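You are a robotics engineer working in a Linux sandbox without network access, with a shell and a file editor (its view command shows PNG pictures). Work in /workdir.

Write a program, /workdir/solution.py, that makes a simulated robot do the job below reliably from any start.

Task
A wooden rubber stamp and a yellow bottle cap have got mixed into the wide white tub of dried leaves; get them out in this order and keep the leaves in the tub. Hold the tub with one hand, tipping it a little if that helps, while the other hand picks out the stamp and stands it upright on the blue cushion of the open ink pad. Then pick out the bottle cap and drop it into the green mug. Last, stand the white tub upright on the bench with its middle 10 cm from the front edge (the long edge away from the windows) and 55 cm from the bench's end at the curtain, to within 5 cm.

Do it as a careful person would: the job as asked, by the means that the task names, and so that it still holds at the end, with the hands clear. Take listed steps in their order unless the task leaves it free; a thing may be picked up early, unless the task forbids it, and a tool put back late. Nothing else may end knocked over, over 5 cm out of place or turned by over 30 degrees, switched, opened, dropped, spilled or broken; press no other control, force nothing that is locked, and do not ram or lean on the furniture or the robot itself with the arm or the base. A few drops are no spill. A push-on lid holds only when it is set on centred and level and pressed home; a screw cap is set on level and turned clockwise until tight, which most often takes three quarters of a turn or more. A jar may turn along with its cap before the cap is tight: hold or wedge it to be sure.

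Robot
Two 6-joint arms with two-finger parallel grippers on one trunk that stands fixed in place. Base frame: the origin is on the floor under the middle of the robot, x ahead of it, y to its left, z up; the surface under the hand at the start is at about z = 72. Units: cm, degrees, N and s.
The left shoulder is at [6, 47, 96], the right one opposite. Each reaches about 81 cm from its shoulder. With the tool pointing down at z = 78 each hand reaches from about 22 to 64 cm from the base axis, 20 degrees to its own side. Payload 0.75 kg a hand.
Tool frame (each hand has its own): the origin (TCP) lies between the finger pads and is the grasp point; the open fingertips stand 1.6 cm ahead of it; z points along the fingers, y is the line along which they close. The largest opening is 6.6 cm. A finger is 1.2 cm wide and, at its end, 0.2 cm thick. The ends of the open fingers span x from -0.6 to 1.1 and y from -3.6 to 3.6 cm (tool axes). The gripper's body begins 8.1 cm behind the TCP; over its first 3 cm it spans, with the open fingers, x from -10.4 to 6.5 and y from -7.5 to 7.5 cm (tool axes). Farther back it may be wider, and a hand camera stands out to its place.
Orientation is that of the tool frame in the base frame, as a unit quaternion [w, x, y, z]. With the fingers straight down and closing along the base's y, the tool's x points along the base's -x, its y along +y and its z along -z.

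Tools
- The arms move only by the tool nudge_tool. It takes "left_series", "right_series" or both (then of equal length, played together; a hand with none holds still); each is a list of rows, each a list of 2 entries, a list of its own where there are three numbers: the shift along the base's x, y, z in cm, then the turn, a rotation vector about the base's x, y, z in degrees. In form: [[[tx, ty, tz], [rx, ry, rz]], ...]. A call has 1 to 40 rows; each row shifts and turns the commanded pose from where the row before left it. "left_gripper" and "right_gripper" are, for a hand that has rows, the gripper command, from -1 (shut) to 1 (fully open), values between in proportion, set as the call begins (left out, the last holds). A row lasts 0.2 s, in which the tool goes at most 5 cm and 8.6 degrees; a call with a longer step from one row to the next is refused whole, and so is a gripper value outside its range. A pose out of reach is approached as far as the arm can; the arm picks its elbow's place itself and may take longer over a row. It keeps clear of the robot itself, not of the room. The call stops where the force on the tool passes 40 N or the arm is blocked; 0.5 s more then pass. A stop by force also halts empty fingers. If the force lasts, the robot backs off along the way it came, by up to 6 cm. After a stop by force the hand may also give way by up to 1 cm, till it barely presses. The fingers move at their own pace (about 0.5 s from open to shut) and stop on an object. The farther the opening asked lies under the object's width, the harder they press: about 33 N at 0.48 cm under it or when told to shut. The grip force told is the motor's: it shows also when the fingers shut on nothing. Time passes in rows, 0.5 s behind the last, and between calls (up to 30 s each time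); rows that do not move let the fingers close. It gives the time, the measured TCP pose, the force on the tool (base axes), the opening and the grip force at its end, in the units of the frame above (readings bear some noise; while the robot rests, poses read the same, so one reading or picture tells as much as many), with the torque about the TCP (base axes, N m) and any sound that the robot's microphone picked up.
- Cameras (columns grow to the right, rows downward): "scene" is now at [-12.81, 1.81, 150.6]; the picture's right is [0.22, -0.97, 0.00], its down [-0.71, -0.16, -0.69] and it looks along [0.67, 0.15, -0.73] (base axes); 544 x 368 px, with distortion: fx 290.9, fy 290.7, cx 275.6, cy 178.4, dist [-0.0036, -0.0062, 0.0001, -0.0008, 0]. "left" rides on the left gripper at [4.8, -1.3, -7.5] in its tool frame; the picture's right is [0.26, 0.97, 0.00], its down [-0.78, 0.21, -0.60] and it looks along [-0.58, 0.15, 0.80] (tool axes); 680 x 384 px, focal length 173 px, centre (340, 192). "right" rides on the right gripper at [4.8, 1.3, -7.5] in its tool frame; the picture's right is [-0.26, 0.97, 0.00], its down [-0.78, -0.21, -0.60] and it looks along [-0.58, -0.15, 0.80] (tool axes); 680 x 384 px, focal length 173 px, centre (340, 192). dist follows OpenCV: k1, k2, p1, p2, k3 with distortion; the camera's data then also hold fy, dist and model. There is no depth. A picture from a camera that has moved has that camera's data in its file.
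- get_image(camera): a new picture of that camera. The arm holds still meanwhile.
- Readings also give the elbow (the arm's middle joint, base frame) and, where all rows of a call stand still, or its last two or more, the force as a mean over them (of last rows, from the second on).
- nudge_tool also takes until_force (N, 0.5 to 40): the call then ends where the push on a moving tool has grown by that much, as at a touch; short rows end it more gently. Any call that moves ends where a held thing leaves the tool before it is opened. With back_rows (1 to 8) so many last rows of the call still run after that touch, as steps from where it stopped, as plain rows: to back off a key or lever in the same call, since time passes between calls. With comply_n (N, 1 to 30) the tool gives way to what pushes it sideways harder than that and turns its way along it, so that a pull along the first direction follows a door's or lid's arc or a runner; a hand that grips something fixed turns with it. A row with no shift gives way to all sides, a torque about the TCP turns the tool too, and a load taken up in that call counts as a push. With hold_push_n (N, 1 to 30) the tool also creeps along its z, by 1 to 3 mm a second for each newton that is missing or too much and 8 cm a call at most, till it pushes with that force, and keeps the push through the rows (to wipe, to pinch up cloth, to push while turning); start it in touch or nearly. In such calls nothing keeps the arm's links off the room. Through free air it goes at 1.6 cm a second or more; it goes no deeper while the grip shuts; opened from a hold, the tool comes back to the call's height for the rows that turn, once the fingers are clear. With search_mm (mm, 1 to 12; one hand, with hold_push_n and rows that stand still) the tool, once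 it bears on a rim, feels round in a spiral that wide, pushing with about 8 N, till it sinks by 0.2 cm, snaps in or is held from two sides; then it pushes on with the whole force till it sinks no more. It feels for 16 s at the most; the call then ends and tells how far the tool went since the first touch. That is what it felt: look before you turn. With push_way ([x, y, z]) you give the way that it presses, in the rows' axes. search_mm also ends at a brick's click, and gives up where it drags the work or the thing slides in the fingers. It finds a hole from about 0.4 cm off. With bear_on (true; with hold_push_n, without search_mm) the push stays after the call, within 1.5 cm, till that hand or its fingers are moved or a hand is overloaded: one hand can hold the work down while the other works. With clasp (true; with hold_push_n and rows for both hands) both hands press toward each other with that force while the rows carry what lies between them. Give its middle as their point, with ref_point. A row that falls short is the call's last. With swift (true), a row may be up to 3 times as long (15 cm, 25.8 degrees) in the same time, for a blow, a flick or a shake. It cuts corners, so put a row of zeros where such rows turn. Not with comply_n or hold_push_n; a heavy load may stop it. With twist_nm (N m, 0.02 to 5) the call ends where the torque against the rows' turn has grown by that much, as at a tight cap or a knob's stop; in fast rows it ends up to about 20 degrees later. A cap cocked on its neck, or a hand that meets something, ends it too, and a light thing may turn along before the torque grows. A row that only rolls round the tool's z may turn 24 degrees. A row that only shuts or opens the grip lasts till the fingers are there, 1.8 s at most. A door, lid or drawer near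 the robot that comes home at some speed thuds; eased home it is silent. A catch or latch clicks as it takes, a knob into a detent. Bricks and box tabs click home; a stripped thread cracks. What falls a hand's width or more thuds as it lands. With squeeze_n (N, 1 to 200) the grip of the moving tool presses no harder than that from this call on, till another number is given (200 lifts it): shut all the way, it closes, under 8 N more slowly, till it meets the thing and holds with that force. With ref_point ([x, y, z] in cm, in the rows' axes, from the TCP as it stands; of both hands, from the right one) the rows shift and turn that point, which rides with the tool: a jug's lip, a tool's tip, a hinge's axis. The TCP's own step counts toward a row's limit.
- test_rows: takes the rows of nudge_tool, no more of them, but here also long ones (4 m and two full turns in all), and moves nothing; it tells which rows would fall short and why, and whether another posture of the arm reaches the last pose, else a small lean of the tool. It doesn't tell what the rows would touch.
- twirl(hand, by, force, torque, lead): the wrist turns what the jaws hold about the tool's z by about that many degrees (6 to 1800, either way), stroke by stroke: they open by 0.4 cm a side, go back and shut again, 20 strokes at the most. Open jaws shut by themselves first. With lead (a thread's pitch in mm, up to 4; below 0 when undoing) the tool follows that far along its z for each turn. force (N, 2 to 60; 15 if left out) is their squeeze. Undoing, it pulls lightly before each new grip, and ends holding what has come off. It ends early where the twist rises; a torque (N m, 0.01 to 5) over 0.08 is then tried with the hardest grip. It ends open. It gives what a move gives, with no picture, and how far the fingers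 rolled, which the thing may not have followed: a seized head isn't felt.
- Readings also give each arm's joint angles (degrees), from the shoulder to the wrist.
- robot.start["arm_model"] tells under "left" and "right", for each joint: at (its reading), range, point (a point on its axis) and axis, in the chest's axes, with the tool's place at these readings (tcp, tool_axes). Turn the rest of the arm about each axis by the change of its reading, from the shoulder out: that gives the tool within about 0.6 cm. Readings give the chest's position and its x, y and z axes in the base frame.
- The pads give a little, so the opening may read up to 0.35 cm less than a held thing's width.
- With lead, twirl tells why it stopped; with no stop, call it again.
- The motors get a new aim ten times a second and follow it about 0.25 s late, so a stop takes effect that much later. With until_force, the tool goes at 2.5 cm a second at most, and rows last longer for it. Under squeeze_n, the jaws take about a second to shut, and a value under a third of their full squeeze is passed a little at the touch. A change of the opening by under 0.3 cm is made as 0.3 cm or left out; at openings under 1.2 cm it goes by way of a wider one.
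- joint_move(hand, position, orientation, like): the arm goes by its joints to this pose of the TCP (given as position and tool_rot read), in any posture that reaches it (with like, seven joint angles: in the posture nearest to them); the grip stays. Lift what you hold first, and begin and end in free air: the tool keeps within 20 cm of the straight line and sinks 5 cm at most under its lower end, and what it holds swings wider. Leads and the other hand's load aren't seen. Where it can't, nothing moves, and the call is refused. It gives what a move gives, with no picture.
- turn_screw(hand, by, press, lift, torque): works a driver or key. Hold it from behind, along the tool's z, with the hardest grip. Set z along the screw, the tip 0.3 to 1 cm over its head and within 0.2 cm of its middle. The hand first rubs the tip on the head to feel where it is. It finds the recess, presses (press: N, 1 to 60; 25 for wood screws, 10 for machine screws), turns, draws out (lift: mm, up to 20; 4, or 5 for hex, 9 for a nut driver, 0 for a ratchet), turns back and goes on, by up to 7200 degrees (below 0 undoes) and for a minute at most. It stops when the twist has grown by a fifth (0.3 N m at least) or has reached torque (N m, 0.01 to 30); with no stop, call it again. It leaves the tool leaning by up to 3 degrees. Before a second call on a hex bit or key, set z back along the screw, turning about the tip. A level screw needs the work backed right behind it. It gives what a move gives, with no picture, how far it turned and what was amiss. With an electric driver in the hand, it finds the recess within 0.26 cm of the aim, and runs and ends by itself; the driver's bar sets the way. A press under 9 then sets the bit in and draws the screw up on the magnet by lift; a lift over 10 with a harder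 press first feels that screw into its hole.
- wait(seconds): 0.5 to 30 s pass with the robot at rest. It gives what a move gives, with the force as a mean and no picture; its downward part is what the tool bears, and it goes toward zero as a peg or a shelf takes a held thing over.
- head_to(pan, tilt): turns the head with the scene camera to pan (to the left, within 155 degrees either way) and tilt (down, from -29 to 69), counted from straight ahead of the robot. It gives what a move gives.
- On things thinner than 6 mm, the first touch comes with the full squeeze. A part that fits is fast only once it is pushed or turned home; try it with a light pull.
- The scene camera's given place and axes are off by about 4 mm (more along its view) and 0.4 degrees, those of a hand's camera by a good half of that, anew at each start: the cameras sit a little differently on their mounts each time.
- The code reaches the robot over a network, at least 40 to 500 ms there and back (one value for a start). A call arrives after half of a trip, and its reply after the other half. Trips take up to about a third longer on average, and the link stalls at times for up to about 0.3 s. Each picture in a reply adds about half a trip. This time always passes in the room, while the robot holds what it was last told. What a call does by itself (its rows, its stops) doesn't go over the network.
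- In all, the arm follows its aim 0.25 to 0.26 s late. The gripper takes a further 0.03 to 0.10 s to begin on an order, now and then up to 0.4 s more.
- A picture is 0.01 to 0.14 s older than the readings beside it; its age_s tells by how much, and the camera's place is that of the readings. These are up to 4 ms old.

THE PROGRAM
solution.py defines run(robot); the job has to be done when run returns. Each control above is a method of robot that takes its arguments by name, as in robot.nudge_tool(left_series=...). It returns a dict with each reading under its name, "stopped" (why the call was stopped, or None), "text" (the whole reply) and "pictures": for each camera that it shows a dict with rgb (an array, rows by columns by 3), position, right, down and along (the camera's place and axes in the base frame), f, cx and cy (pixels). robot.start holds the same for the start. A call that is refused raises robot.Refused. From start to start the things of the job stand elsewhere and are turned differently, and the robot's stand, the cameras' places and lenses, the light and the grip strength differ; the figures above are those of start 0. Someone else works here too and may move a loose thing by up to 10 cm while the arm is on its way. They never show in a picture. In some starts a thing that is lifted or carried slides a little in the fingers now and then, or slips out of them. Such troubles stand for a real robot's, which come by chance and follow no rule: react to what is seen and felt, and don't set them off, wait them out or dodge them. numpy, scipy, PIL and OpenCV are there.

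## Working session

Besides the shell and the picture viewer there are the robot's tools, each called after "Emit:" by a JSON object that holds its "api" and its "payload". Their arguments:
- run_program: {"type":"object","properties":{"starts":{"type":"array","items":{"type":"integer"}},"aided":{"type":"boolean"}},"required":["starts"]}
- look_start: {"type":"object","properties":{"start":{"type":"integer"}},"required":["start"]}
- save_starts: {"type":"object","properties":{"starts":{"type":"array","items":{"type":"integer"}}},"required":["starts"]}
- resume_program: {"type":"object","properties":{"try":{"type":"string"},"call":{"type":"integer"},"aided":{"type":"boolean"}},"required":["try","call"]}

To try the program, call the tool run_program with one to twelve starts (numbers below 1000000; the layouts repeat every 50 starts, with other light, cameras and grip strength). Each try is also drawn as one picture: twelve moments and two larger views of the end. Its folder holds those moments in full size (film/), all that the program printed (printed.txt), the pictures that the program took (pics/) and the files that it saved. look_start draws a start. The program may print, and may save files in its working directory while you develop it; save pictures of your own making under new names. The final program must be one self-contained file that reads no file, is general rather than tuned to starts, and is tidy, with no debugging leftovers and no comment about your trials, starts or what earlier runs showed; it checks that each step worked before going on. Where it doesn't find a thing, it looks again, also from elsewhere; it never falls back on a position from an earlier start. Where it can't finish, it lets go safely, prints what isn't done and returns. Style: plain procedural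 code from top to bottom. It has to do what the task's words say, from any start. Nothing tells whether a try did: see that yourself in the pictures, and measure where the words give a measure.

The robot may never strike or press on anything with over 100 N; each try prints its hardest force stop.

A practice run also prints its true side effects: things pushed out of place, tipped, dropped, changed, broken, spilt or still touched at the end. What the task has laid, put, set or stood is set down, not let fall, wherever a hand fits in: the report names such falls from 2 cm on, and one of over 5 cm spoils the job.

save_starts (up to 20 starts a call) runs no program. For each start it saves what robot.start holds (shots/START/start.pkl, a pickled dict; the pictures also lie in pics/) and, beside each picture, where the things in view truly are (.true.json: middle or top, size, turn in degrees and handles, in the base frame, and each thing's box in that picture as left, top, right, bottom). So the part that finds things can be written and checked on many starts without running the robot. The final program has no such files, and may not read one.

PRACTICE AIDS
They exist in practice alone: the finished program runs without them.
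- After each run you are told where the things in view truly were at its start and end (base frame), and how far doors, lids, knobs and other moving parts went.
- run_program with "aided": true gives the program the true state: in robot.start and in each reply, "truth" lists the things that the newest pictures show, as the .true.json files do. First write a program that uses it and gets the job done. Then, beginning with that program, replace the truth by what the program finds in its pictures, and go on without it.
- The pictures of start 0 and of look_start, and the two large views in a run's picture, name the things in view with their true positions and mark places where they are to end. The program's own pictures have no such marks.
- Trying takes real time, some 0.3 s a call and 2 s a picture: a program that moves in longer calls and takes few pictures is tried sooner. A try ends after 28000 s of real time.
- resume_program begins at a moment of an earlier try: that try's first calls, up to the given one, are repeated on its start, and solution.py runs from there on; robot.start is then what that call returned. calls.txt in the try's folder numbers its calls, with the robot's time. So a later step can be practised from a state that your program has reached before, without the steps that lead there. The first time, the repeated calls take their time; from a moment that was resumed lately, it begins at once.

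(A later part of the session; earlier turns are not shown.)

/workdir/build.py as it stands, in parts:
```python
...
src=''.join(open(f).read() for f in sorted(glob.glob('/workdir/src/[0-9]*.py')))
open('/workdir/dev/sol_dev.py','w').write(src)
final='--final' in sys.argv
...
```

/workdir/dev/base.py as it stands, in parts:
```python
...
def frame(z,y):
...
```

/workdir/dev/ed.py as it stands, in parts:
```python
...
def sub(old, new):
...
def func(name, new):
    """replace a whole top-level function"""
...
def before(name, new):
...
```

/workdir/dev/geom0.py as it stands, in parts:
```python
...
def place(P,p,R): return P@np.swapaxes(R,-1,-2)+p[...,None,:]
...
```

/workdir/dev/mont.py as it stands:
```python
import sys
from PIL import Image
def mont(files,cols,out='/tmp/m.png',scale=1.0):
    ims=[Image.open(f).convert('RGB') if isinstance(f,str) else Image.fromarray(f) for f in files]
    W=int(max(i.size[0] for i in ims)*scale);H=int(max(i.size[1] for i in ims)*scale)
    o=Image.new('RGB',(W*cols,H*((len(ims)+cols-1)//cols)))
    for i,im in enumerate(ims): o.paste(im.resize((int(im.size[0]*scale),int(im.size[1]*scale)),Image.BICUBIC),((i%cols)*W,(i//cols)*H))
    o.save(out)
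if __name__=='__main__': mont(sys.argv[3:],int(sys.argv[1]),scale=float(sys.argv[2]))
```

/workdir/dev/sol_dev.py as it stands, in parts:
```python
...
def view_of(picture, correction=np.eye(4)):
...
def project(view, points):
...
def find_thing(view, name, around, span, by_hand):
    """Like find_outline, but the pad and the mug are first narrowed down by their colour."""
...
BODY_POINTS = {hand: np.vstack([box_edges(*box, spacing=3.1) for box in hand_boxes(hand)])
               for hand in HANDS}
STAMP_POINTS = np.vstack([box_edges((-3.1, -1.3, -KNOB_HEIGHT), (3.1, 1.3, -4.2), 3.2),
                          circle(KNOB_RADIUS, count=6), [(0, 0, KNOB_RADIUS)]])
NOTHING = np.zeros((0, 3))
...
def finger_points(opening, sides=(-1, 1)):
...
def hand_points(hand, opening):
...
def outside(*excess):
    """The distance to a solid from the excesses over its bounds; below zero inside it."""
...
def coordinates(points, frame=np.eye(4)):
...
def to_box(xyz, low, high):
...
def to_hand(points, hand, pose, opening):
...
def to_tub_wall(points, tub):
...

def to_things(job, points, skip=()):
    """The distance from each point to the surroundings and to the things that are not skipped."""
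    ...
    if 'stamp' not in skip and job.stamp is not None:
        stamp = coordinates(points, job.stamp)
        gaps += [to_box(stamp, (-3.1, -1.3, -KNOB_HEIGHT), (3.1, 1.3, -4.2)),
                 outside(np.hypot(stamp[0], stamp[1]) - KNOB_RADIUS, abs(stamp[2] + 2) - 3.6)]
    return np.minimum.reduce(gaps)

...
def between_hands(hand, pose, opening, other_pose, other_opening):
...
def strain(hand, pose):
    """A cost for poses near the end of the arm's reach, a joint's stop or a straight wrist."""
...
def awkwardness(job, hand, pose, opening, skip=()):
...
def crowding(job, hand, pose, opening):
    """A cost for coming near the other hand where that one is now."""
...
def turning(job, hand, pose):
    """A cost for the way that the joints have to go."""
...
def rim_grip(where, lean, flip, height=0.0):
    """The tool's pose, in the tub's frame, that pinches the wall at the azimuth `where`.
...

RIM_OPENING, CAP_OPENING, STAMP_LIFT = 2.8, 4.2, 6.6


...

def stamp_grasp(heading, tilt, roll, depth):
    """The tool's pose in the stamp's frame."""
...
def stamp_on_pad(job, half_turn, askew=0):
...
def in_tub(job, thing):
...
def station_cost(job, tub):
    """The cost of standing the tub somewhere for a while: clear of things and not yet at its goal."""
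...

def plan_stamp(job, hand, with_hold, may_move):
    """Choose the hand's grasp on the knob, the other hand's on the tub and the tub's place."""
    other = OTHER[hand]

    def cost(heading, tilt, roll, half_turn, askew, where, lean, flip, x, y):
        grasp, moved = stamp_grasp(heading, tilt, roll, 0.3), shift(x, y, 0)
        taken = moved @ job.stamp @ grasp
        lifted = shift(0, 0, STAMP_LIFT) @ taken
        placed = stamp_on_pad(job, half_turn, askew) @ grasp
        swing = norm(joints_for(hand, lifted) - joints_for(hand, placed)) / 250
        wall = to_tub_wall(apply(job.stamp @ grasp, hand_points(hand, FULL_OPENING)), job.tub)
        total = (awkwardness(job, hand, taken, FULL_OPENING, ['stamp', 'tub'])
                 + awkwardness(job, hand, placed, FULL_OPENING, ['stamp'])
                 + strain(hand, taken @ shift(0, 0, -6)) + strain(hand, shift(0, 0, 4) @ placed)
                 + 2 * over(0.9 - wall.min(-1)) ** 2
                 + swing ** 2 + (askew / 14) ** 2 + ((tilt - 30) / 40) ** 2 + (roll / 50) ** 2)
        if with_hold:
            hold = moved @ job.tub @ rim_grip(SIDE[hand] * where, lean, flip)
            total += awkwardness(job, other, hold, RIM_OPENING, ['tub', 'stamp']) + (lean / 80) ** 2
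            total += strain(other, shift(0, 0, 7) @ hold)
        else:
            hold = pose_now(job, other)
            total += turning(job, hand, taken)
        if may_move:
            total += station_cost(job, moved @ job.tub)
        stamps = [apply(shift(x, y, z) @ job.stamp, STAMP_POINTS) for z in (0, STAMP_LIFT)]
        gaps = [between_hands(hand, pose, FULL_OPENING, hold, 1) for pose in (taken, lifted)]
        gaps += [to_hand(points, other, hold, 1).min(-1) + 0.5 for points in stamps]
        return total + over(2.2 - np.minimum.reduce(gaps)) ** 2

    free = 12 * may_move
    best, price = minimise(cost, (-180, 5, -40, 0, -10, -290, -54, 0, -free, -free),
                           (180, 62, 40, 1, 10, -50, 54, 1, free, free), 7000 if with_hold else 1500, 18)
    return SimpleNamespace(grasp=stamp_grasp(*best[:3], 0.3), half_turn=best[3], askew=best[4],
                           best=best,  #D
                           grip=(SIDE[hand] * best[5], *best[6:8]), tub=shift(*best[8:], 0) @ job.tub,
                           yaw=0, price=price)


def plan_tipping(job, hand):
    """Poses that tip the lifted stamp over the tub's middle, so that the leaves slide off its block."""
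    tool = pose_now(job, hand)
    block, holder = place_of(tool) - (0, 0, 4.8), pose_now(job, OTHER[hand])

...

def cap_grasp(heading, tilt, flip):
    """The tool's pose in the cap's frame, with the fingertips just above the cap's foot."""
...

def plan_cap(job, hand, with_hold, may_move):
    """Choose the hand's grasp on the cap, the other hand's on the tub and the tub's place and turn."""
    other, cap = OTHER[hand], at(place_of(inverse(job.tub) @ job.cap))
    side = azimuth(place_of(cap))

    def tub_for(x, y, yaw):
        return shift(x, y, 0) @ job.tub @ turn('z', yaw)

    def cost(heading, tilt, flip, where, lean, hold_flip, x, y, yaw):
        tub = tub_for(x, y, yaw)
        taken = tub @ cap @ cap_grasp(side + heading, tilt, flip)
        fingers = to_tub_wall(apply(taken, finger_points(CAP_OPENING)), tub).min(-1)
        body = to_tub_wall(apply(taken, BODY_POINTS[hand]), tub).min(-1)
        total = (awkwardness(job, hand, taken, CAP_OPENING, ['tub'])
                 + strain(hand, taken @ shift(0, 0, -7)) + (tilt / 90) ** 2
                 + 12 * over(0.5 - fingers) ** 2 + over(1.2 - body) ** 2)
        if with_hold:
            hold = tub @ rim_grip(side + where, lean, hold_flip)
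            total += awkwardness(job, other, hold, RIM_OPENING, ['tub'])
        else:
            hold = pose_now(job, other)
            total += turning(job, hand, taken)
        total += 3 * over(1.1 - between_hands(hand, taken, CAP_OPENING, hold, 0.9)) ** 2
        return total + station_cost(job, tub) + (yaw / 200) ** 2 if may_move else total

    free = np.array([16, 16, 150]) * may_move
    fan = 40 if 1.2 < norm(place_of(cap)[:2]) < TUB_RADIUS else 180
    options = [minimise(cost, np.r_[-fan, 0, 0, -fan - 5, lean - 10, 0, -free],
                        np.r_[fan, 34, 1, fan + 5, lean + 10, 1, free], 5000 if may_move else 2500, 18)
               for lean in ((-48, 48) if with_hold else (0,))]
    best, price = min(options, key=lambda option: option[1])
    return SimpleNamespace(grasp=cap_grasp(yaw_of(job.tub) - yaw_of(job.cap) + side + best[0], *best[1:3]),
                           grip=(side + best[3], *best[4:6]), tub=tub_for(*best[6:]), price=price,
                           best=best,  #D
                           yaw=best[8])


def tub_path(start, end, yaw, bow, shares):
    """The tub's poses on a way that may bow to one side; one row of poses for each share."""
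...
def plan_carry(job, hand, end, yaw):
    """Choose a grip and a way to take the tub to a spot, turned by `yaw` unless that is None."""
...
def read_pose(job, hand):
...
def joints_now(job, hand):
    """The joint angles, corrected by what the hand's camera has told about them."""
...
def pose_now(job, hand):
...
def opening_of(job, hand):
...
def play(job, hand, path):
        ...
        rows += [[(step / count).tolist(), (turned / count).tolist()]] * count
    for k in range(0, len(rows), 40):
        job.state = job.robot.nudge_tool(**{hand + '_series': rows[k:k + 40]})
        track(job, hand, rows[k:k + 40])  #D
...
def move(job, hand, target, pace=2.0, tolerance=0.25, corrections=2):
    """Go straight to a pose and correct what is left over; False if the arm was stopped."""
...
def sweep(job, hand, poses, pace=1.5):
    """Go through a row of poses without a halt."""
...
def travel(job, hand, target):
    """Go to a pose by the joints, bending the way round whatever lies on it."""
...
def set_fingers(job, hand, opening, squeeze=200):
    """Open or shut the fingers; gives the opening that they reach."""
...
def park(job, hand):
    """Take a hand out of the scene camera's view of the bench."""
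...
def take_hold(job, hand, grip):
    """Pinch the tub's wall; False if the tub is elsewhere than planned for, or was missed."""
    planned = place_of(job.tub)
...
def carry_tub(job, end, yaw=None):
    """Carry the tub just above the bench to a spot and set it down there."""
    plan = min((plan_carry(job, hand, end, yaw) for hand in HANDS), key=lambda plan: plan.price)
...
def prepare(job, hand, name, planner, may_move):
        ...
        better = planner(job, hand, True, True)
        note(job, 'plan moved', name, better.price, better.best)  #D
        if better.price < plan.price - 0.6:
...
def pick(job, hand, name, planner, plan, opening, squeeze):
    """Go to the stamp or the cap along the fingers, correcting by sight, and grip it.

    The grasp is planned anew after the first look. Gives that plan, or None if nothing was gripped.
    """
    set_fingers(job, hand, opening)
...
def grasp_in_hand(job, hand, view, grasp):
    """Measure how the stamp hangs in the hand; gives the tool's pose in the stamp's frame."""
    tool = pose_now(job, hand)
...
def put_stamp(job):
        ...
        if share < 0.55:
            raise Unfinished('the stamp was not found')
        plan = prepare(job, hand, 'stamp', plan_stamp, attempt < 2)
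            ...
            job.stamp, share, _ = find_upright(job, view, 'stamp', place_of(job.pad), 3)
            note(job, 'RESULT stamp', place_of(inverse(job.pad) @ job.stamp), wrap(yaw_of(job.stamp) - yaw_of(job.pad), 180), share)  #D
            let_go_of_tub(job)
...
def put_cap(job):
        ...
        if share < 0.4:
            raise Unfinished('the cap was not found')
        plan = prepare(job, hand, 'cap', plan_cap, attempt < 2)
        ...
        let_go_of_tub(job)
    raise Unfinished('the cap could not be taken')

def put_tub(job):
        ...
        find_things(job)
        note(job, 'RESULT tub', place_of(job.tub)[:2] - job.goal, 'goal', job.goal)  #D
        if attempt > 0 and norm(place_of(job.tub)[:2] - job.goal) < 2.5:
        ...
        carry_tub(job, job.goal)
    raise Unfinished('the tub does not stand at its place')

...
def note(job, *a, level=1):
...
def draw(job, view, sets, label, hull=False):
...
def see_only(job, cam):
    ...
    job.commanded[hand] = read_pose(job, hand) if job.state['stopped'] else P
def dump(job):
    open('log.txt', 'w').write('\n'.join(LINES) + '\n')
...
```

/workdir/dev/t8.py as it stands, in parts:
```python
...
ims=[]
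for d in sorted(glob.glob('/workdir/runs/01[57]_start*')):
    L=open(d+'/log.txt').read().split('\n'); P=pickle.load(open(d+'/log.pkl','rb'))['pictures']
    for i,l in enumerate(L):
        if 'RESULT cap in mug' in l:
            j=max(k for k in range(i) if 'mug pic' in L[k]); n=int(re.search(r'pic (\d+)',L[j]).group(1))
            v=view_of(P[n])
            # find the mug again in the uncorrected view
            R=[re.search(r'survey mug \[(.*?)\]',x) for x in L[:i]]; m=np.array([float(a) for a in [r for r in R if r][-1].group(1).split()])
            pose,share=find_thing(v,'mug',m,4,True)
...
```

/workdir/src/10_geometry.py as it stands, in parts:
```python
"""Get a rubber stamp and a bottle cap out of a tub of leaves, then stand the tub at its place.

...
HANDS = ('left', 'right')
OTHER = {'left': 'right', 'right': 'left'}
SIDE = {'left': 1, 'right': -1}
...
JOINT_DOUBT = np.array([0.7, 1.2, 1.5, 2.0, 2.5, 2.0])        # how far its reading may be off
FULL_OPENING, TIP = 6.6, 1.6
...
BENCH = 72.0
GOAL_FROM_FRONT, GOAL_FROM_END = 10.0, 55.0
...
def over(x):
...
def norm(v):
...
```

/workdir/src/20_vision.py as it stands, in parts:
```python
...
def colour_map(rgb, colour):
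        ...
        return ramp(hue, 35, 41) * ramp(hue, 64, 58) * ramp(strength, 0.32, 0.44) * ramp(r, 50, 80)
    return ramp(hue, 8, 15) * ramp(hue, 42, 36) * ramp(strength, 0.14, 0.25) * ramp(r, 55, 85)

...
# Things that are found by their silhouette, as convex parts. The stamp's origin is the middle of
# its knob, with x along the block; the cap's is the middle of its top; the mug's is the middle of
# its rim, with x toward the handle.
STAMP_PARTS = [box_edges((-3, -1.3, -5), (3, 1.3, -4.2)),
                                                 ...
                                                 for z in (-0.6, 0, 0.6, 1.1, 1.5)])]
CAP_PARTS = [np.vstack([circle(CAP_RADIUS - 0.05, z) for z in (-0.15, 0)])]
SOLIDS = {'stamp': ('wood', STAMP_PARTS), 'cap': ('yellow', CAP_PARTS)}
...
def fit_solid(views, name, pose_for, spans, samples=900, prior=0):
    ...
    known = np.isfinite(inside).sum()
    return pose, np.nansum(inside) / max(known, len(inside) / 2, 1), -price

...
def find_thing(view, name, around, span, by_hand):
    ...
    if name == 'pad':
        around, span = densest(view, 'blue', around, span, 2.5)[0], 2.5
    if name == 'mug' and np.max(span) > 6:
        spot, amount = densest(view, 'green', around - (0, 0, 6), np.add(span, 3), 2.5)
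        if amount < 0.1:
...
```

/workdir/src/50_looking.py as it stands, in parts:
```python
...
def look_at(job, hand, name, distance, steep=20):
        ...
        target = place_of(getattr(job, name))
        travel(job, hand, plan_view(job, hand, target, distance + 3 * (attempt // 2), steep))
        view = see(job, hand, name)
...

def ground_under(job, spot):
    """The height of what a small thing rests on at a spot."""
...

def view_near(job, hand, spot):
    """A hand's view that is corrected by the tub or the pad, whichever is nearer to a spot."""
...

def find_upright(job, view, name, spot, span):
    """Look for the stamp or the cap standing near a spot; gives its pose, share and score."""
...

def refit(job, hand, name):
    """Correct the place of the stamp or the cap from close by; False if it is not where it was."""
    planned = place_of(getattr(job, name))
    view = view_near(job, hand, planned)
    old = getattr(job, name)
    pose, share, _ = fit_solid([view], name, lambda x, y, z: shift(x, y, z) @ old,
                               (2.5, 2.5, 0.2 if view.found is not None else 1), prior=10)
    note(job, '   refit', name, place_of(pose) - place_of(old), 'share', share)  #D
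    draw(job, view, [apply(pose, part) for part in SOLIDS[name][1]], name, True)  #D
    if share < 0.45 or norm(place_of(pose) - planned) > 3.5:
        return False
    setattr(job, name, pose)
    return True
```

View /tmp/m.png

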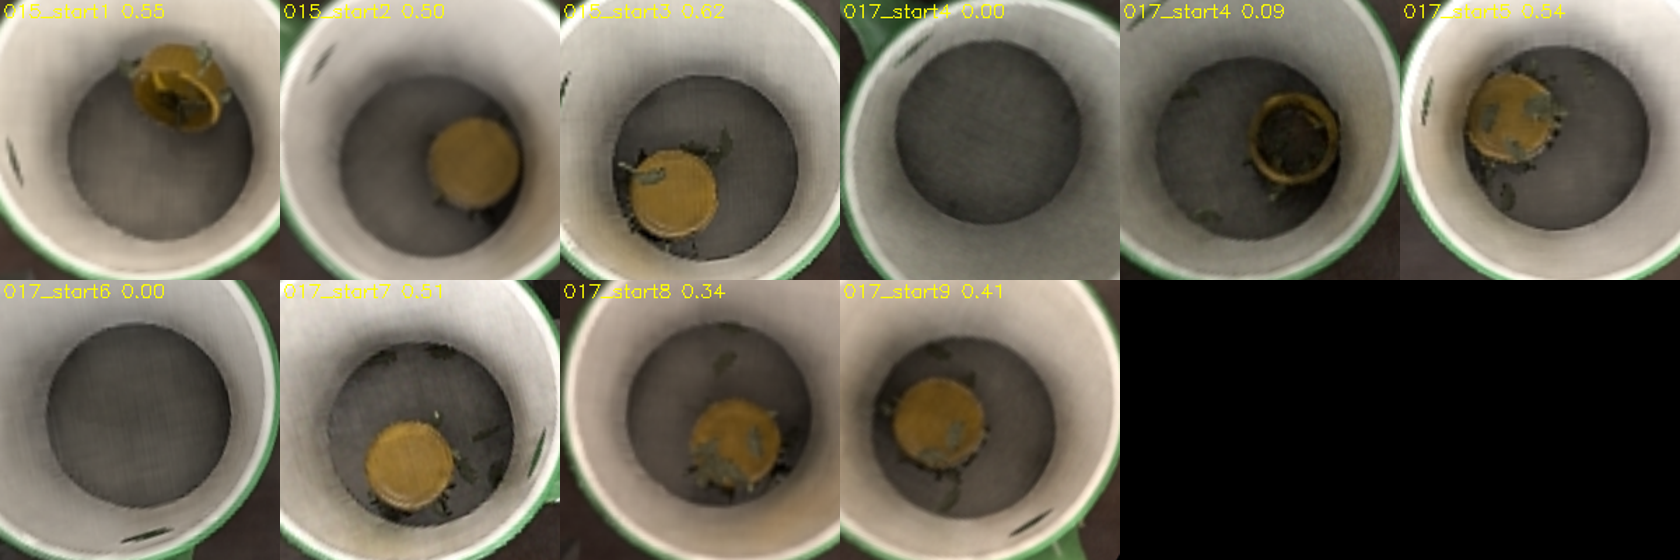

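```bash
cd /workdir; cp -r src dev/src_v2; cat > /tmp/e1.py <<'EOF'
import sys; sys.path.insert(0,'/workdir/dev')
from ed import *

# ---- vision
sub("""    return ramp(hue, 8, 15) * ramp(hue, 42, 36)""", """    if colour == 'shaded yellow':
        return ramp(hue, 28, 34) * ramp(hue, 56, 50) * ramp(strength, 0.3, 0.42)
    return ramp(hue, 8, 15) * ramp(hue, 42, 36)""")
sub("""# its knob, with x along the block; the cap's is the middle of its top; the mug's is the middle of
# its rim, with x toward the handle.""", """# its knob, with x along the block. Of the cap only the top counts, since leaves hide the rest.
# The mug's origin is the middle of its rim, with x toward the handle.""")
sub("CAP_PARTS = [np.vstack([circle(CAP_RADIUS - 0.05, z) for z in (-0.15, 0)])]",
    "CAP_PARTS = [np.vstack([circle(CAP_RADIUS - 0.05, CAP_HEIGHT / 2 - z) for z in (0, 0.15)])]")
sub("    return pose, np.nansum(inside) / max(known, len(inside) / 2, 1), -price",
    "    share = np.nansum(inside) / max(known, len(inside) / 2, 1)\n    return SimpleNamespace(pose=pose, share=share, score=-price)")
func('densest', '''
def patches(view, colour, around, span, size, count=1):
    """The spots on a level plane near a point that have the most of a colour, each with how much."""
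    xs, ys = (c + np.arange(-s, s, 0.25) for c, s in zip(around, np.broadcast_to(span, 2)))
    image = np.nan_to_num(top_view(view, colour_map(view.rgb, colour), xs, ys, around[2]))
    image = cv2.GaussianBlur(image, (0, 0), size / 0.25, borderType=cv2.BORDER_CONSTANT)
    found = []
    for _ in range(count):
        i, j = np.unravel_index(image.argmax(), image.shape)
        found.append((np.array([xs[i], ys[j], around[2]]), image[i, j]))
        image[np.hypot(xs[:, None] - xs[i], ys - ys[j]) < 6] = 0
    return found
''')
sub("densest(view, 'blue', around, span, 2.5)[0], 2.5", "patches(view, 'blue', around, span, 2.5)[0][0], 2.5")
sub("densest(view, 'green', around - (0, 0, 6), np.add(span, 3), 2.5)", "patches(view, 'green', around - (0, 0, 6), np.add(span, 3), 2.5)[0]")

# ---- planning
sub("RIM_OPENING, CAP_OPENING, STAMP_LIFT = 2.8, 4.2, 6.6", """RIM_OPENING, CAP_OPENING, STAMP_LIFT = 2.8, 4.2, 6.6
PRICE_LIMIT = 5.0   # a grasp that costs more than this would bump into something""")
func('plan_view', '''
def plan_view(job, hand, target, distance, steep=20, apart=0):
    """A pose from which the hand's camera looks down at a point, ahead of the open fingers.

    The line of sight keeps within `steep` of the vertical, and the camera moves by `apart` at least.
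    """
    def pose_for(heading, tilt, roll):
        return at(target) @ pointing(heading, tilt, roll) @ shift(-2.5, 0, -distance)

    def cost(*values):
        pose = pose_for(*values)
        eye, eye_now = (place_of(tool @ shift(4.8, 0, -7.5)) for tool in (pose, pose_now(job, hand)))
        slant = np.degrees(np.arccos((eye - target)[:, 2] / norm(eye - target)))
        return (awkwardness(job, hand, pose, FULL_OPENING) + crowding(job, hand, pose, FULL_OPENING)
                + (over(slant - steep) / 15) ** 2 + (over(apart - norm((eye - eye_now)[:, :2])) / 3) ** 2
                + turning(job, hand, pose))

    return pose_for(*minimise(cost, (-180, 0, -180), (180, 45, 180), 600)[0])
''')
func('stamp_grasp', '''
def stamp_grasp(heading, tilt, roll, flip, depth):
    """The tool's pose in the stamp's frame."""
    return pointing(heading, tilt, roll + 180 * np.round(flip)) @ shift(-0.2, 0, depth)
''')
func('plan_stamp', '''
def plan_stamp(job, hand, with_hold, may_move):
    """Choose the hand's grasp on the knob, the other hand's on the tub and the tub's place."""
    other, fallen = OTHER[hand], float(tilt_of(job.stamp) > 1)
    opening = FULL_OPENING - 1.6 * fallen

    def cost(heading, tilt, roll, flip, depth, half_turn, askew, where, lean, hold_flip, x, y):
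        grasp, moved = stamp_grasp(heading, tilt, roll, flip, depth), shift(x, y, 0)
        taken = moved @ job.stamp @ grasp
        lifted = shift(0, 0, STAMP_LIFT) @ taken
        placed = stamp_on_pad(job, half_turn, askew) @ grasp
        swing = norm(joints_for(hand, lifted) - joints_for(hand, placed)) / 250
        wall = to_tub_wall(apply(job.stamp @ grasp, hand_points(hand, opening)), job.tub).min(-1)
        liking = swing ** 2 + (askew / 14) ** 2 + ((tilt - 30) / 40) ** 2 + (depth - 0.3) ** 2
        total = (awkwardness(job, hand, taken, opening, ['stamp', 'tub'])
                 + awkwardness(job, hand, placed, FULL_OPENING, ['stamp'])
                 + strain(hand, taken @ shift(0, 0, -6)) + strain(hand, shift(0, 0, 4) @ placed)
                 + 2 * over(0.9 - wall) ** 2 + 10 * over(0.2 - wall) ** 2
                 + (roll / 50) ** 2 + liking / (1 + 3 * fallen))
        if with_hold:
            hold = moved @ job.tub @ rim_grip(SIDE[hand] * where, lean, hold_flip)
            total += awkwardness(job, other, hold, RIM_OPENING, ['tub', 'stamp']) + (lean / 80) ** 2
            total += strain(other, shift(0, 0, 7) @ hold)
            total += fallen * over(0.5 - to_stamp(apply(hold, finger_points(RIM_OPENING)),
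                                                  moved @ job.stamp).min(-1)) ** 2
        else:
            hold = pose_now(job, other)
            total += turning(job, hand, taken)
        if may_move:
            total += station_cost(job, moved @ job.tub)
        stamps = [apply(shift(x, y, z) @ job.stamp, STAMP_POINTS) for z in (0, STAMP_LIFT)]
        gaps = [between_hands(hand, pose, opening, hold, 1) for pose in (taken, lifted)]
        gaps += [to_hand(points, other, hold, 1).min(-1) + 0.5 for points in stamps]
        return total + over(2.2 - np.minimum.reduce(gaps)) ** 2

    free, askew = 12 * may_move, 10 + 18 * fallen
    best, price = minimise(cost, (-180, 5, -40, 0, 0.3 - fallen, 0, -askew, -290, -54, 0, -free, -free),
                           (180, 62 + 23 * fallen, 40, fallen, 0.3, 1, askew, -50, 54, 1, free, free),
                           int((7000 if with_hold else 1500) * (1 + 2 * fallen)), 18)
    return SimpleNamespace(grasp=stamp_grasp(*best[:5]), opening=opening, half_turn=best[5], askew=best[6],
                           best=best,  #D
                           grip=(SIDE[hand] * best[7], *best[8:10]), tub=shift(*best[10:], 0) @ job.tub,
                           yaw=0, price=price)
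''')
before('to_things', '''
def to_stamp(points, stamp):
    x, y, z = xyz = coordinates(points, stamp)
    return np.minimum(to_box(xyz, (-3.1, -1.3, -KNOB_HEIGHT), (3.1, 1.3, -4.2)),
                      outside(np.hypot(x, y) - KNOB_RADIUS, abs(z + 2) - 3.6))
''')
sub("""        stamp = coordinates(points, job.stamp)
        gaps += [to_box(stamp, (-3.1, -1.3, -KNOB_HEIGHT), (3.1, 1.3, -4.2)),
                 outside(np.hypot(stamp[0], stamp[1]) - KNOB_RADIUS, abs(stamp[2] + 2) - 3.6)]
""", """        gaps.append(to_stamp(points, job.stamp))
""")
sub("""def plan_tipping(job, hand):""", """def plan_tipping(job, hand, grasp):""")
sub("""    block, holder = place_of(tool) - (0, 0, 4.8), pose_now(job, OTHER[hand])""",
    """    block, holder = place_of(tool @ inverse(grasp) @ shift(0, 0, -4.8)), pose_now(job, OTHER[hand])""")
func('cap_grasp', '''
def cap_grasp(heading, tilt, flip, short):
    """The tool's pose from the cap's middle, with the fingertips just above the cap's foot."""
    low = 0.25 + 0.6 * np.sin(np.radians(tilt)) - CAP_HEIGHT / 2
    return (turn('z', heading) @ shift(-short, 0, low) @ pointing(0, tilt, 180 * np.round(flip))
            @ shift(-0.2, 0, -TIP))
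''')
func('plan_cap', '''
def plan_cap(job, hand, with_hold, may_move):
    """Choose the hand's grasp on the cap, the other hand's on the tub and the tub's place and turn."""
    other, cap = OTHER[hand], at(place_of(inverse(job.tub) @ job.cap))
    side = azimuth(place_of(cap))

    def tub_for(x, y, yaw):
        return shift(x, y, 0) @ job.tub @ turn('z', yaw)

    def cost(heading, tilt, flip, short, where, lean, hold_flip, x, y, yaw):
        tub = tub_for(x, y, yaw)
        taken = tub @ cap @ cap_grasp(side + heading, tilt, flip, short)
        fingers = to_tub_wall(apply(taken, finger_points(CAP_OPENING)), tub).min(-1)
        body = to_tub_wall(apply(taken, BODY_POINTS[hand]), tub).min(-1)
        total = (awkwardness(job, hand, taken, CAP_OPENING, ['tub'])
                 + strain(hand, taken @ shift(0, 0, -7)) + (tilt / 90) ** 2 + (short / 0.5) ** 2
                 + 12 * over(0.5 - fingers) ** 2 + over(1.2 - body) ** 2)
        if with_hold:
            hold = tub @ rim_grip(side + where, lean, hold_flip)
            total += awkwardness(job, other, hold, RIM_OPENING, ['tub'])
        else:
            hold = pose_now(job, other)
            total += turning(job, hand, taken)
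        total += 3 * over(1.1 - between_hands(hand, taken, CAP_OPENING, hold, 0.9)) ** 2
        return total + station_cost(job, tub) + (yaw / 200) ** 2 if may_move else total

    free = np.array([16, 16, 150]) * may_move
    fan = 40 if with_hold and norm(place_of(cap)[:2]) > 1.2 else 180
    options = [minimise(cost, np.r_[-fan, 0, 0, -0.5, -fan - 5, lean - 10, 0, -free],
                        np.r_[fan, 34, 1, 0.5, fan + 5, lean + 10, 1, free], 5000 if may_move else 2500, 18)
               for lean in ((-48, 48) if with_hold else (0,))]
    best, price = min(options, key=lambda option: option[1])
    return SimpleNamespace(grasp=cap_grasp(yaw_of(job.tub) - yaw_of(job.cap) + side + best[0], *best[1:4]),
                           opening=CAP_OPENING, grip=(side + best[4], *best[5:7]), tub=tub_for(*best[7:]),
                           best=best,  #D
                           yaw=best[9], price=price)
''')

# ---- looking
func('ground_under', '''
def ground_under(job, x, y):
    """The height of what a small thing rests on at a spot."""
    in_the_tub = np.hypot(x - job.tub[0, 3], y - job.tub[1, 3]) < TUB_RADIUS
    on_the_pad = (abs(place_of(inverse(job.pad) @ shift(x, y, 0))[..., :2]) < (5.5, 3.6)).all(-1)
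    return BENCH + TUB_FLOOR * in_the_tub + CUSHION_HEIGHT * on_the_pad


def lying_cap(job, x, y):
    """The cap's pose at a spot: flat, but near the tub's wall it rides up and leans inward."""
    out = np.stack([x, y], -1) - place_of(job.tub)[:2]
    radius = norm(out) * (norm(out) < TUB_RADIUS)
    rise, lean = (np.interp(radius, (2.5, 3.1, 3.9), values) for values in ((0, 0.9, 1.7), (0, 45, 72)))
    return (shift(x, y, ground_under(job, x, y) + CAP_HEIGHT / 2 + rise)
            @ turn('z', azimuth(out)) @ turn('y', -lean))


def fallen_stamp(job, x, y, heading, tilt, spin, gap):
    """The pose of a stamp that lies or leans with its middle over a spot and a gap below it."""
    pose = turn('z', heading) @ turn('y', tilt) @ turn('z', spin) @ shift(0, 0, 2.5)
    lowest = np.minimum(apply(pose, STAMP_POINTS)[..., 2].min(-1), pose[..., 2, 3] - KNOB_RADIUS)
    return shift(x, y, ground_under(job, x, y) + gap - lowest) @ pose
''')
func('view_near', '''
def nearest_thing(job, spot):
    return min(OUTLINES, key=lambda name: norm((place_of(getattr(job, name)) - spot)[:2]))
''')
func('find_upright', '''
def find_cap(job, hand, view, spot):
    """The cap's middle near a spot, as a level pose, or None."""
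    fit = fit_solid([view], 'cap', lambda x, y: lying_cap(job, spot[0] + x, spot[1] + y), (4, 4))
    note(job, '   cap', place_of(fit.pose), 'from tub', place_of(fit.pose)[:2] - place_of(job.tub)[:2], 'share', fit.share, 'score', fit.score)  #D
    draw(job, view, [apply(fit.pose, part) for part in CAP_PARTS], 'cap', True)  #D
    return at(place_of(fit.pose)) if fit.share > 0.4 else None


def find_stamp(job, hand, view, spot):
    """The stamp's pose near a spot, or None. One that seems to have fallen is seen from two sides."""
    def standing(x, y, yaw):
        x, y = spot[0] + x, spot[1] + y
        return shift(x, y, ground_under(job, x, y) + KNOB_HEIGHT) @ turn('z', yaw)

    def fallen(x, y, heading, tilt, spin, gap):
        return fallen_stamp(job, spot[0] + x, spot[1] + y, heading, tilt + 55, spin, gap + 0.3)

    views = [view]
    for second in (False, True):
        if second:
            travel(job, hand, plan_view(job, hand, np.r_[spot[:2], BENCH + 4], 13, steep=30, apart=12))
            views.append(see(job, hand, nearest_thing(job, spot)))
        fit = fit_solid(views, 'stamp', standing, (3.5, 3.5, 90), 1500)
        other = fit_solid(views, 'stamp', fallen, (3.5, 3.5, 180, 45, 90, 0.3), 6000)
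        note(job, '   stamp up', place_of(fit.pose), yaw_of(fit.pose), 'share', fit.share, 'score', fit.score, '| fallen', place_of(other.pose), tilt_of(other.pose), other.share, other.score)  #D
        upright = fit.score > 0.8 * other.score
        fit = fit if upright else other
        draw(job, views[-1], [apply(fit.pose, part) for part in STAMP_PARTS], 'stamp', True)  #D
        if upright or fit.share < 0.5:
            break
    return fit.pose if fit.share > 0.5 else None


def inspect(job, hand, name, spot):
    """Look from above for the stamp or the cap near a spot; gives its pose or None."""
    park(job, OTHER[hand])
    near = nearest_thing(job, spot)
    if near != 'mug' and norm((place_of(getattr(job, near)) - spot)[:2]) < TUB_RADIUS:
        spot = (spot - place_of(getattr(job, near))) * (near == 'pad')
        view = look_at(job, hand, near, 10 if near == 'tub' else 13)
        spot = spot + place_of(getattr(job, near))
    else:
        travel(job, hand, plan_view(job, hand, np.r_[spot[:2], BENCH + 4], 13))
        view = see(job, hand, near)
        spot = patches(view, SOLIDS[name][0], np.r_[spot[:2], BENCH + 2], 5, 1.5)[0][0]
    return {'stamp': find_stamp, 'cap': find_cap}[name](job, hand, view, spot)


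def locate(job, hand, name):
    """Find the stamp or the cap where it was last, or else wherever the bench shows its colour."""
    last = getattr(job, name)
    pose = None if last is None else inspect(job, hand, name, place_of(last))
    if pose is None:
        setattr(job, name, None)
        view, middle = find_things(job), np.array([job.front + 15, 0, BENCH + 1.5])
        found = patches(view, SOLIDS[name][0], middle, (14, 52), 1.0, count=3)
        note(job, 'patches', name, found)  #D
        for spot in [spot for spot, amount in found if amount > 0.12] + [place_of(job.tub)]:
            pose = inspect(job, hand if spot[1] * SIDE[hand] > -10 else OTHER[hand], name, spot)
            if pose is not None:
                break
    setattr(job, name, pose)
    return pose is not None
''')
func('refit', '''
def refit(job, hand, name):
    """Correct the place of the stamp or the cap from close by; False if it is not where it was."""
    planned = place_of(getattr(job, name))
    view = see(job, hand, nearest_thing(job, planned))
    old = getattr(job, name)

    def pose_for(x, y, z):
        level = shift(x, y, 0) @ old if name == 'stamp' else lying_cap(job, old[0, 3] + x, old[1, 3] + y)
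        return shift(0, 0, z) @ level

    fit = fit_solid([view], name, pose_for, (2.5, 2.5, 1 if view.found is None else 0.2), prior=10)
    note(job, '   refit', name, place_of(fit.pose) - place_of(old), 'share', fit.share)  #D
    draw(job, view, [apply(fit.pose, part) for part in SOLIDS[name][1]], name, True)  #D
    if fit.share < 0.42 or norm(place_of(fit.pose) - planned) > 3.5:
        return False
    setattr(job, name, at(place_of(fit.pose) - place_of(old)) @ old)
    return True
''')
EOF
python /tmp/e1.py; cat > src/60_task.py <<'EOF'


# ----------------------------------------------------------------------------------- the tub

def take_hold(job, hand, grip):
    """Pinch the tub's wall; False if the tub is elsewhere than planned for, or was missed."""
    planned = place_of(job.tub)
    park(job, OTHER[hand])
    set_fingers(job, hand, RIM_OPENING)
    survey(job)
    if norm(place_of(job.tub) - planned) > 2.5:
        return False
    travel(job, hand, job.tub @ rim_grip(*grip, 3.5) @ shift(0, 0, -6))
    if see(job, hand, 'tub').found is None or norm(place_of(job.tub) - planned) > 2.5:
        return False
    move(job, hand, job.tub @ rim_grip(*grip, 3.5), pace=1.2, corrections=1)
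    if see(job, hand, 'tub').found is not None and norm(place_of(job.tub) - planned) > 2.5:
        return False
    job.holder, job.grip = hand, grip
    if move(job, hand, job.tub @ rim_grip(*grip), pace=1.2):
        note(job, '   pinch', grip, 'off', place_of(inverse(job.tub @ rim_grip(*grip)) @ pose_now(job, hand)))  #D
        for opening in (2.2, 1.5, 0):   # shutting in one go would jolt the leaves
            set_fingers(job, hand, opening)
        if 0.12 < opening_of(job, hand) < 1.5:
            see_only(job, hand)  #D
            return True
    let_go_of_tub(job)
    return False


def let_go_of_tub(job):
    hand, job.holder = job.holder, None
    if hand is not None:
        set_fingers(job, hand, RIM_OPENING)
        raised = pose_now(job, hand) @ inverse(rim_grip(*job.grip)) @ rim_grip(*job.grip, 6)
        move(job, hand, raised, corrections=0)
        park(job, hand)


def carry_tub(job, end, yaw=None):
    """Carry the tub just above the bench to a spot and set it down there."""
    plan = min((plan_carry(job, hand, end, yaw) for hand in HANDS), key=lambda plan: plan.price)
    note(job, 'carry', plan)  #D
    hand = plan.hand
    if not take_hold(job, hand, plan.grip):
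        return
    start, held, lift = job.tub, rim_grip(*plan.grip), shift(0, 0, 0.9)
    tubs = tub_path(start, plan.end, plan.yaw, plan.bow, np.linspace(0, 1, 13))
    if move(job, hand, lift @ start @ held, pace=0.6, corrections=1) and sweep(job, hand, lift @ tubs @ held):
        see_only(job, hand)  #D
        move(job, hand, tubs[-1] @ held, pace=0.5, corrections=1)
    note(job, '   width', opening_of(job, hand))  #D
    now = pose_now(job, hand) @ inverse(held)
    moved = shift(*place_of(now)[:2], place_of(start)[2]) @ turn('z', yaw_of(now)) @ inverse(start)
    for name in [name for name in SOLIDS if in_tub(job, getattr(job, name))] + ['tub']:
        setattr(job, name, moved @ getattr(job, name))
    let_go_of_tub(job)
    survey(job)


# ------------------------------------------------------------------- taking the stamp or the cap

def prepare(job, hand, name, planner, with_hold, may_move):
    """Plan to take a thing and have the other hand hold the tub, if that is asked for.

    Gives the plan, or None if the tub was first moved to a handier place or nothing could be done.
    """
    plan = planner(job, hand, with_hold, False)
    note(job, 'plan', name, with_hold, plan.price, plan.best)  #D
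    if may_move and in_tub(job, getattr(job, name)) and plan.price > 1.6:
        better = planner(job, hand, with_hold, True)
        note(job, 'plan moved', name, better.price, better.best)  #D
        if better.price < min(plan.price - 0.8, PRICE_LIMIT):
            carry_tub(job, place_of(better.tub)[:2], better.yaw)
            return None
    if plan.price > PRICE_LIMIT or with_hold and not take_hold(job, OTHER[hand], plan.grip):
        return None
    return plan


def pick(job, hand, name, planner, plan, squeeze):
    """Go to the stamp or the cap along the fingers, correcting by sight, and grip it.

    The grasp is planned anew after the first look. Gives that plan, or None if nothing was gripped.
    """
    set_fingers(job, hand, plan.opening)
    if not (travel(job, hand, getattr(job, name) @ plan.grasp @ shift(0, 0, -8)) and refit(job, hand, name)):
        return None
    plan = planner(job, hand, False, False)
    note(job, 'replan', name, plan.price, plan.best)  #D
    if plan.price > PRICE_LIMIT:
        return None
    if travel(job, hand, getattr(job, name) @ plan.grasp @ shift(0, 0, -4.5)) and refit(job, hand, name):
        target = getattr(job, name) @ plan.grasp
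        arrived = move(job, hand, target, pace=1.0) and norm(place_of(pose_now(job, hand) - target)) < 1.2
        note(job, '   gap', between_hands(hand, pose_now(job, hand), plan.opening, pose_now(job, OTHER[hand]), 0.9), 'off', place_of(inverse(target) @ pose_now(job, hand)))  #D
        see_only(job, hand)  #D
        if arrived and set_fingers(job, hand, 0, squeeze) > 1:
            job.taken_at = pose_now(job, hand)
            return plan
        set_fingers(job, hand, plan.opening)
    move(job, hand, pose_now(job, hand) @ shift(0, 0, -7), corrections=0)
    return None


def holds(job, hand):
    """Whether a hand still has what it took; the fingers shut when that slips out."""
    if opening_of(job, hand) < 1:
        note(job, 'LOST', hand)  #D
        see_only(job, hand)  #D
        job.load[hand] = NOTHING
    return len(job.load[hand]) > 0


def release(job, hand, opening):
    set_fingers(job, hand, opening)
    job.load[hand] = NOTHING
    move(job, hand, pose_now(job, hand) @ shift(0, 0, -7), corrections=0)


# --------------------------------------------------------------------------------- the stamp

def grasp_in_hand(job, hand, grasp):
    """Measure how the stamp hangs in the hand; gives the tool's pose in the stamp's frame."""
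    tool, view = pose_now(job, hand), take_view(job, hand)
    fit = fit_solid([view], 'stamp', lambda x, y, z, *angles: tool @ shift(x, y, z) @ twist(*angles)
                    @ inverse(grasp), (1.2, 0.3, 1.2, 15, 30, 15), 1500, prior=25)
    note(job, '   in hand', place_of(inverse(tool) @ fit.pose @ grasp), rotation_between(np.eye(4), inverse(tool) @ fit.pose @ grasp), fit.share, 'width', opening_of(job, hand))  #D
    draw(job, view, [apply(fit.pose, part) for part in STAMP_PARTS], 'in hand', True)  #D
    return inverse(fit.pose) @ tool if fit.share > 0.55 else grasp


def look_past_stamp(job, hand, plan):
    """Take the stamp to a place above the pad from which the camera sees the cushion beside it."""
    for attempt in range(4):
        placed = stamp_on_pad(job, plan.half_turn, plan.askew) @ plan.grasp
        views = shift(0, 0, -KNOB_HEIGHT) @ placed @ shift(-2.5, np.array([-8, 8]), -12)
        views[:, 2, 3] = np.maximum(views[:, 2, 3], placed[2, 3] + 5.5)
        costs = awkwardness(job, hand, views, 3) + norm(place_of(views) - place_of(job.tub)) / 50
        travel(job, hand, views[np.argsort(costs)[attempt % 2]])
        if not holds(job, hand) or see(job, hand, 'pad').moved < 3:
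            return
        survey(job)


def stand_stamp(job, hand, plan):
    """Lift the stamp, tip the leaves off it, take it to the cushion, set it down and let go."""
    among_leaves, grasp = in_tub(job, job.stamp), plan.grasp
    job.stamp, job.load[hand] = None, apply(inverse(grasp), STAMP_POINTS)
    move(job, hand, shift(0, 0, STAMP_LIFT + 0.5) @ pose_now(job, hand), pace=1.2, tolerance=0.7)
    if among_leaves and holds(job, hand):
        poses = plan_tipping(job, hand, grasp)
        if sweep(job, hand, poses):
            job.state = job.robot.wait(seconds=0.7)
            see_only(job, hand)  #D
            sweep(job, hand, poses[::-1])
    if holds(job, hand):
        look_past_stamp(job, hand, plan)
    for height in (3, 1.2, -0.4):
        if not holds(job, hand):
            return
        grasp = grasp if height == 3 else grasp_in_hand(job, hand, grasp)
        placed = stamp_on_pad(job, plan.half_turn, plan.askew) @ grasp
        move(job, hand, shift(0, 0, height) @ placed, pace=1.0, corrections=int(height < 3))
    job.stamp = pose_now(job, hand) @ inverse(grasp)
    release(job, hand, FULL_OPENING)


def stands_on_cushion(job):
    corners = apply(inverse(job.pad) @ job.stamp, STAMP_PARTS[0])
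    note(job, 'RESULT stamp', place_of(inverse(job.pad) @ job.stamp), wrap(yaw_of(job.stamp) - yaw_of(job.pad), 180), tilt_of(job.stamp))  #D
    return tilt_of(job.stamp) < 1 and (abs(corners[:, :2]) < np.array(CUSHION_SIZE) / 2 + 0.2).all()


def put_stamp(job):
    hand = 'left' if place_of(job.pad)[1] > place_of(job.mug)[1] else 'right'
    for attempt in range(12):
        if not locate(job, hand, 'stamp'):
            raise Unfinished('the stamp was not found')
        if stands_on_cushion(job):
            return
        with_hold = in_tub(job, job.stamp) and attempt < 8
        plan = prepare(job, hand, 'stamp', plan_stamp, with_hold, may_move=attempt % 3 < 2)
        plan = plan and pick(job, hand, 'stamp', plan_stamp, plan, squeeze=200)
        if plan:
            stand_stamp(job, hand, plan)
        let_go_of_tub(job)
    raise Unfinished('the stamp could not be stood on the cushion')


# ----------------------------------------------------------------------------------- the cap

def drop_cap(job, hand):
    """Lift the cap, take it into the mug's mouth and let go; False if it slipped out on the way."""
    job.cap, job.load[hand] = None, circle(CAP_RADIUS, TIP, 6)
    move(job, hand, pose_now(job, hand) @ shift(0, 0, -8), pace=1.5, corrections=0)
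    see_only(job, hand)  #D
    for attempt in range(3):
        if not holds(job, hand):
            return False
        look_at(job, hand, 'mug', 7)
        step = place_of(job.mug) + (0, 0, 0.6) - place_of(pose_now(job, hand) @ shift(0.2, 0, 1))
        move(job, hand, at(step) @ pose_now(job, hand), pace=1.2)
        if see(job, hand, 'mug').moved < 1.5:
            break
        move(job, hand, shift(0, 0, 5) @ pose_now(job, hand), corrections=0)
    held = holds(job, hand)
    release(job, hand, CAP_OPENING + 0.4)
    return held


def cap_in_mug(job, hand):
    view = look_at(job, hand, 'mug', 7, steep=4)
    amount = patches(view, 'shaded yellow', np.r_[place_of(job.mug)[:2], BENCH + 1.8], 3, 0.8)[0][1]
    note(job, 'RESULT cap in mug', amount)  #D
    return amount > 0.15


def put_cap(job):
    hand = 'left' if place_of(job.mug)[1] > place_of(job.pad)[1] else 'right'
    job.cap = job.tub
    for attempt in range(12):
        if not locate(job, hand, 'cap'):
            if cap_in_mug(job, hand):
                return
            raise Unfinished('the cap was not found')
        with_hold = in_tub(job, job.cap) and attempt < 4
        plan = prepare(job, hand, 'cap', plan_cap, with_hold, may_move=attempt % 4 != 3)
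        plan = plan and pick(job, hand, 'cap', plan_cap, plan, squeeze=15)
        dropped = plan and drop_cap(job, hand)
        let_go_of_tub(job)
        if dropped and cap_in_mug(job, hand):
            return
    raise Unfinished('the cap could not be taken')


# ----------------------------------------------------------------------------------- the job

def put_tub(job):
    for attempt in range(6):
        find_things(job)
        note(job, 'RESULT tub', place_of(job.tub)[:2] - job.goal, 'goal', job.goal)  #D
        if attempt > 0 and norm(place_of(job.tub)[:2] - job.goal) < 2.5:
            return
        carry_tub(job, job.goal)
    raise Unfinished('the tub does not stand at its place')


def clear_hands(job):
    """Put back what a hand still holds, let go of the tub and take both hands away."""
    for hand in HANDS:
        if len(job.load[hand]) and holds(job, hand):
            travel(job, hand, shift(0, 0, STAMP_LIFT) @ job.taken_at)
            move(job, hand, job.taken_at, pace=1.0)
            release(job, hand, CAP_OPENING)
    let_go_of_tub(job)
    for hand in HANDS:
        park(job, hand)


def run(robot):
    job = SimpleNamespace(robot=robot, state=robot.start, holder=None, grip=None, taken_at=None,
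                          tub=None, pad=None, mug=None, stamp=None, cap=None, front=None, goal=None,
                          load={hand: NOTHING for hand in HANDS},
                          offset={hand: np.zeros(6) for hand in HANDS},
                          lag={hand: np.zeros(6) for hand in HANDS},
                          spread={hand: np.diag(JOINT_DOUBT ** 2) for hand in HANDS})
    job.learnt_at = {hand: joints_now(job, hand) for hand in HANDS}
    job.pictures, job.drawn, job.moves = [], [], []  #D
    job.commanded = {hand: read_pose(job, hand) for hand in HANDS}  #D
    setup_debug(job)  #D
    steps = [('stand the stamp on the cushion', put_stamp), ('drop the cap into the mug', put_cap),
             ('stand the tub at its place', put_tub), ('check that the stamp still stands', put_stamp)]
    try:
        end = find_end(job, find_things(job))
        job.stamp = shift(0, 0, 1) @ job.tub
        job.front = find_front(job)
        job.goal = np.array([job.front + GOAL_FROM_FRONT, end - GOAL_FROM_END])
        while steps:
            steps[0][1](job)
            steps.pop(0)
        print('Done: the stamp is on the cushion, the cap in the mug and the tub at its place.')
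    except (Unfinished, robot.Refused) as trouble:
        print(f'Stopped, since {trouble}. Not done: ' + '; '.join(what for what, _ in steps) + '.')
    except Exception:  #D
        import traceback; traceback.print_exc(file=__import__('sys').stdout)  #D
    clear_hands(job)
    dump(job)  #D
EOF
python - <<'EOF'
import sys; sys.path.insert(0,'/workdir/dev')
from ed import *
sub("def dump(job):", '''SABOTAGE = False
def setup_debug(job):
    job.rng = np.random.default_rng(int(abs(job.state['left_position'][0] * 1000 + job.state['right_position'][2] * 77000)))
    job.drop_at = {'left': job.rng.uniform(3, 75), 'right': job.rng.uniform(3, 22)} if SABOTAGE else {}
def sabotage(job, hand, rows):
    if hand not in job.drop_at or not len(job.load[hand]): return False
    n = int(job.drop_at[hand]); job.drop_at[hand] -= len(rows)
    if n >= len(rows): return False
    del job.drop_at[hand]
    job.robot.nudge_tool(**{hand + '_series': rows[:max(n, 1)]})
    job.state = job.robot.nudge_tool(**{hand + '_series': [[[0, 0, 0], [0, 0, 0]]] * 3, hand + '_gripper': 0.4})
    set_fingers(job, hand, 0)
    note(job, 'SABOTAGE', hand, place_of(pose_now(job, hand)))
    job.lag[hand] = np.zeros(6)
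    return True
def dump(job):''')
sub("""    for k in range(0, len(rows), 40):
""", """    if sabotage(job, hand, rows): return False  #D
    for k in range(0, len(rows), 40):
""")
EOF
tail -c 200 src/50_looking.py | cat -A | tail -3; python build.py
```

```text
        return False$
    setattr(job, name, at(place_of(fit.pose) - place_of(old)) @ old)$
    return True$
lines 1495
unused: []
```

```bash
cd /workdir; cat > dev/t9.py <<'EOF'
import sys,pickle,glob,re; sys.path.insert(0,'/workdir/dev')
from sol_dev import *
from mont import mont
ims=[]
for d in sorted(glob.glob('/workdir/runs/01[57]_start*')):
    L=open(d+'/log.txt').read().split('\n'); P=pickle.load(open(d+'/log.pkl','rb'))['pictures']
    for i,l in enumerate(L):
        if 'RESULT cap in mug' in l:
            j=max(k for k in range(i) if 'mug pic' in L[k]); n=int(re.search(r'pic (\d+)',L[j]).group(1))
            R=[re.search(r'survey mug \[(.*?)\]',x) for x in L[:i]]; m=np.array([float(a) for a in [r for r in R if r][-1].group(1).split()])
            v=view_of(P[n]); pose,share=find_thing(v,'mug',m,4,True)
            am=patches(v,'shaded yellow',np.r_[place_of(pose)[:2],place_of(pose)[2]-7.7],3,0.8)[0][1]
            v=view_of(P[n-1]); p2,s2=find_thing(v,'mug',m,3,True)
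            v0=view_of(P[n-2]); p0,s0=find_thing(v0,'mug',m,3,True)
            print(d[-10:],l.split()[-1],'new amount %.2f'%am,'release share %.2f'%s2,(place_of(p2)-place_of(p0)).round(2),'%.2f'%s0)
            im=v.rgb.copy()
            for u in project(v,apply(p2,OUTLINES['mug'][1][0])): cv2.circle(im,(int(u[0]),int(u[1])),2,(255,0,0),-1)
            ims.append(im)
mont(ims,4,scale=.55)
EOF
python dev/t9.py
```

```text
015_start1 0.55 new amount 0.77 release share 0.68 [ 0.16 -0.02  0.14] 0.88
015_start2 0.50 new amount 0.81 release share 0.64 [ 0.08 -0.12  0.07] 0.93
015_start3 0.62 new amount 0.82 release share 0.62 [ 0.01 -0.13  0.24] 0.79
017_start4 0.00 new amount 0.00 release share 0.06 [0.79 2.44 0.2 ] 0.01
017_start4 0.09 new amount 0.30 release share 0.71 [ 0.22 -0.21  0.15] 0.82
017_start5 0.54 new amount 0.68 release share 0.56 [-0.11  0.06  0.13] 0.74
017_start6 0.00 new amount 0.00 release share 0.69 [-0.1   0.44  0.18] 0.94
017_start7 0.51 new amount 0.83 release share 0.67 [ 0.18 -0.34  0.21] 0.78
017_start8 0.34 new amount 0.72 release share 0.62 [ 0.27 -0.29 -0.05] 0.76
017_start9 0.41 new amount 0.80 release share 0.58 [ 0.19 -0.26  0.31] 0.86
```

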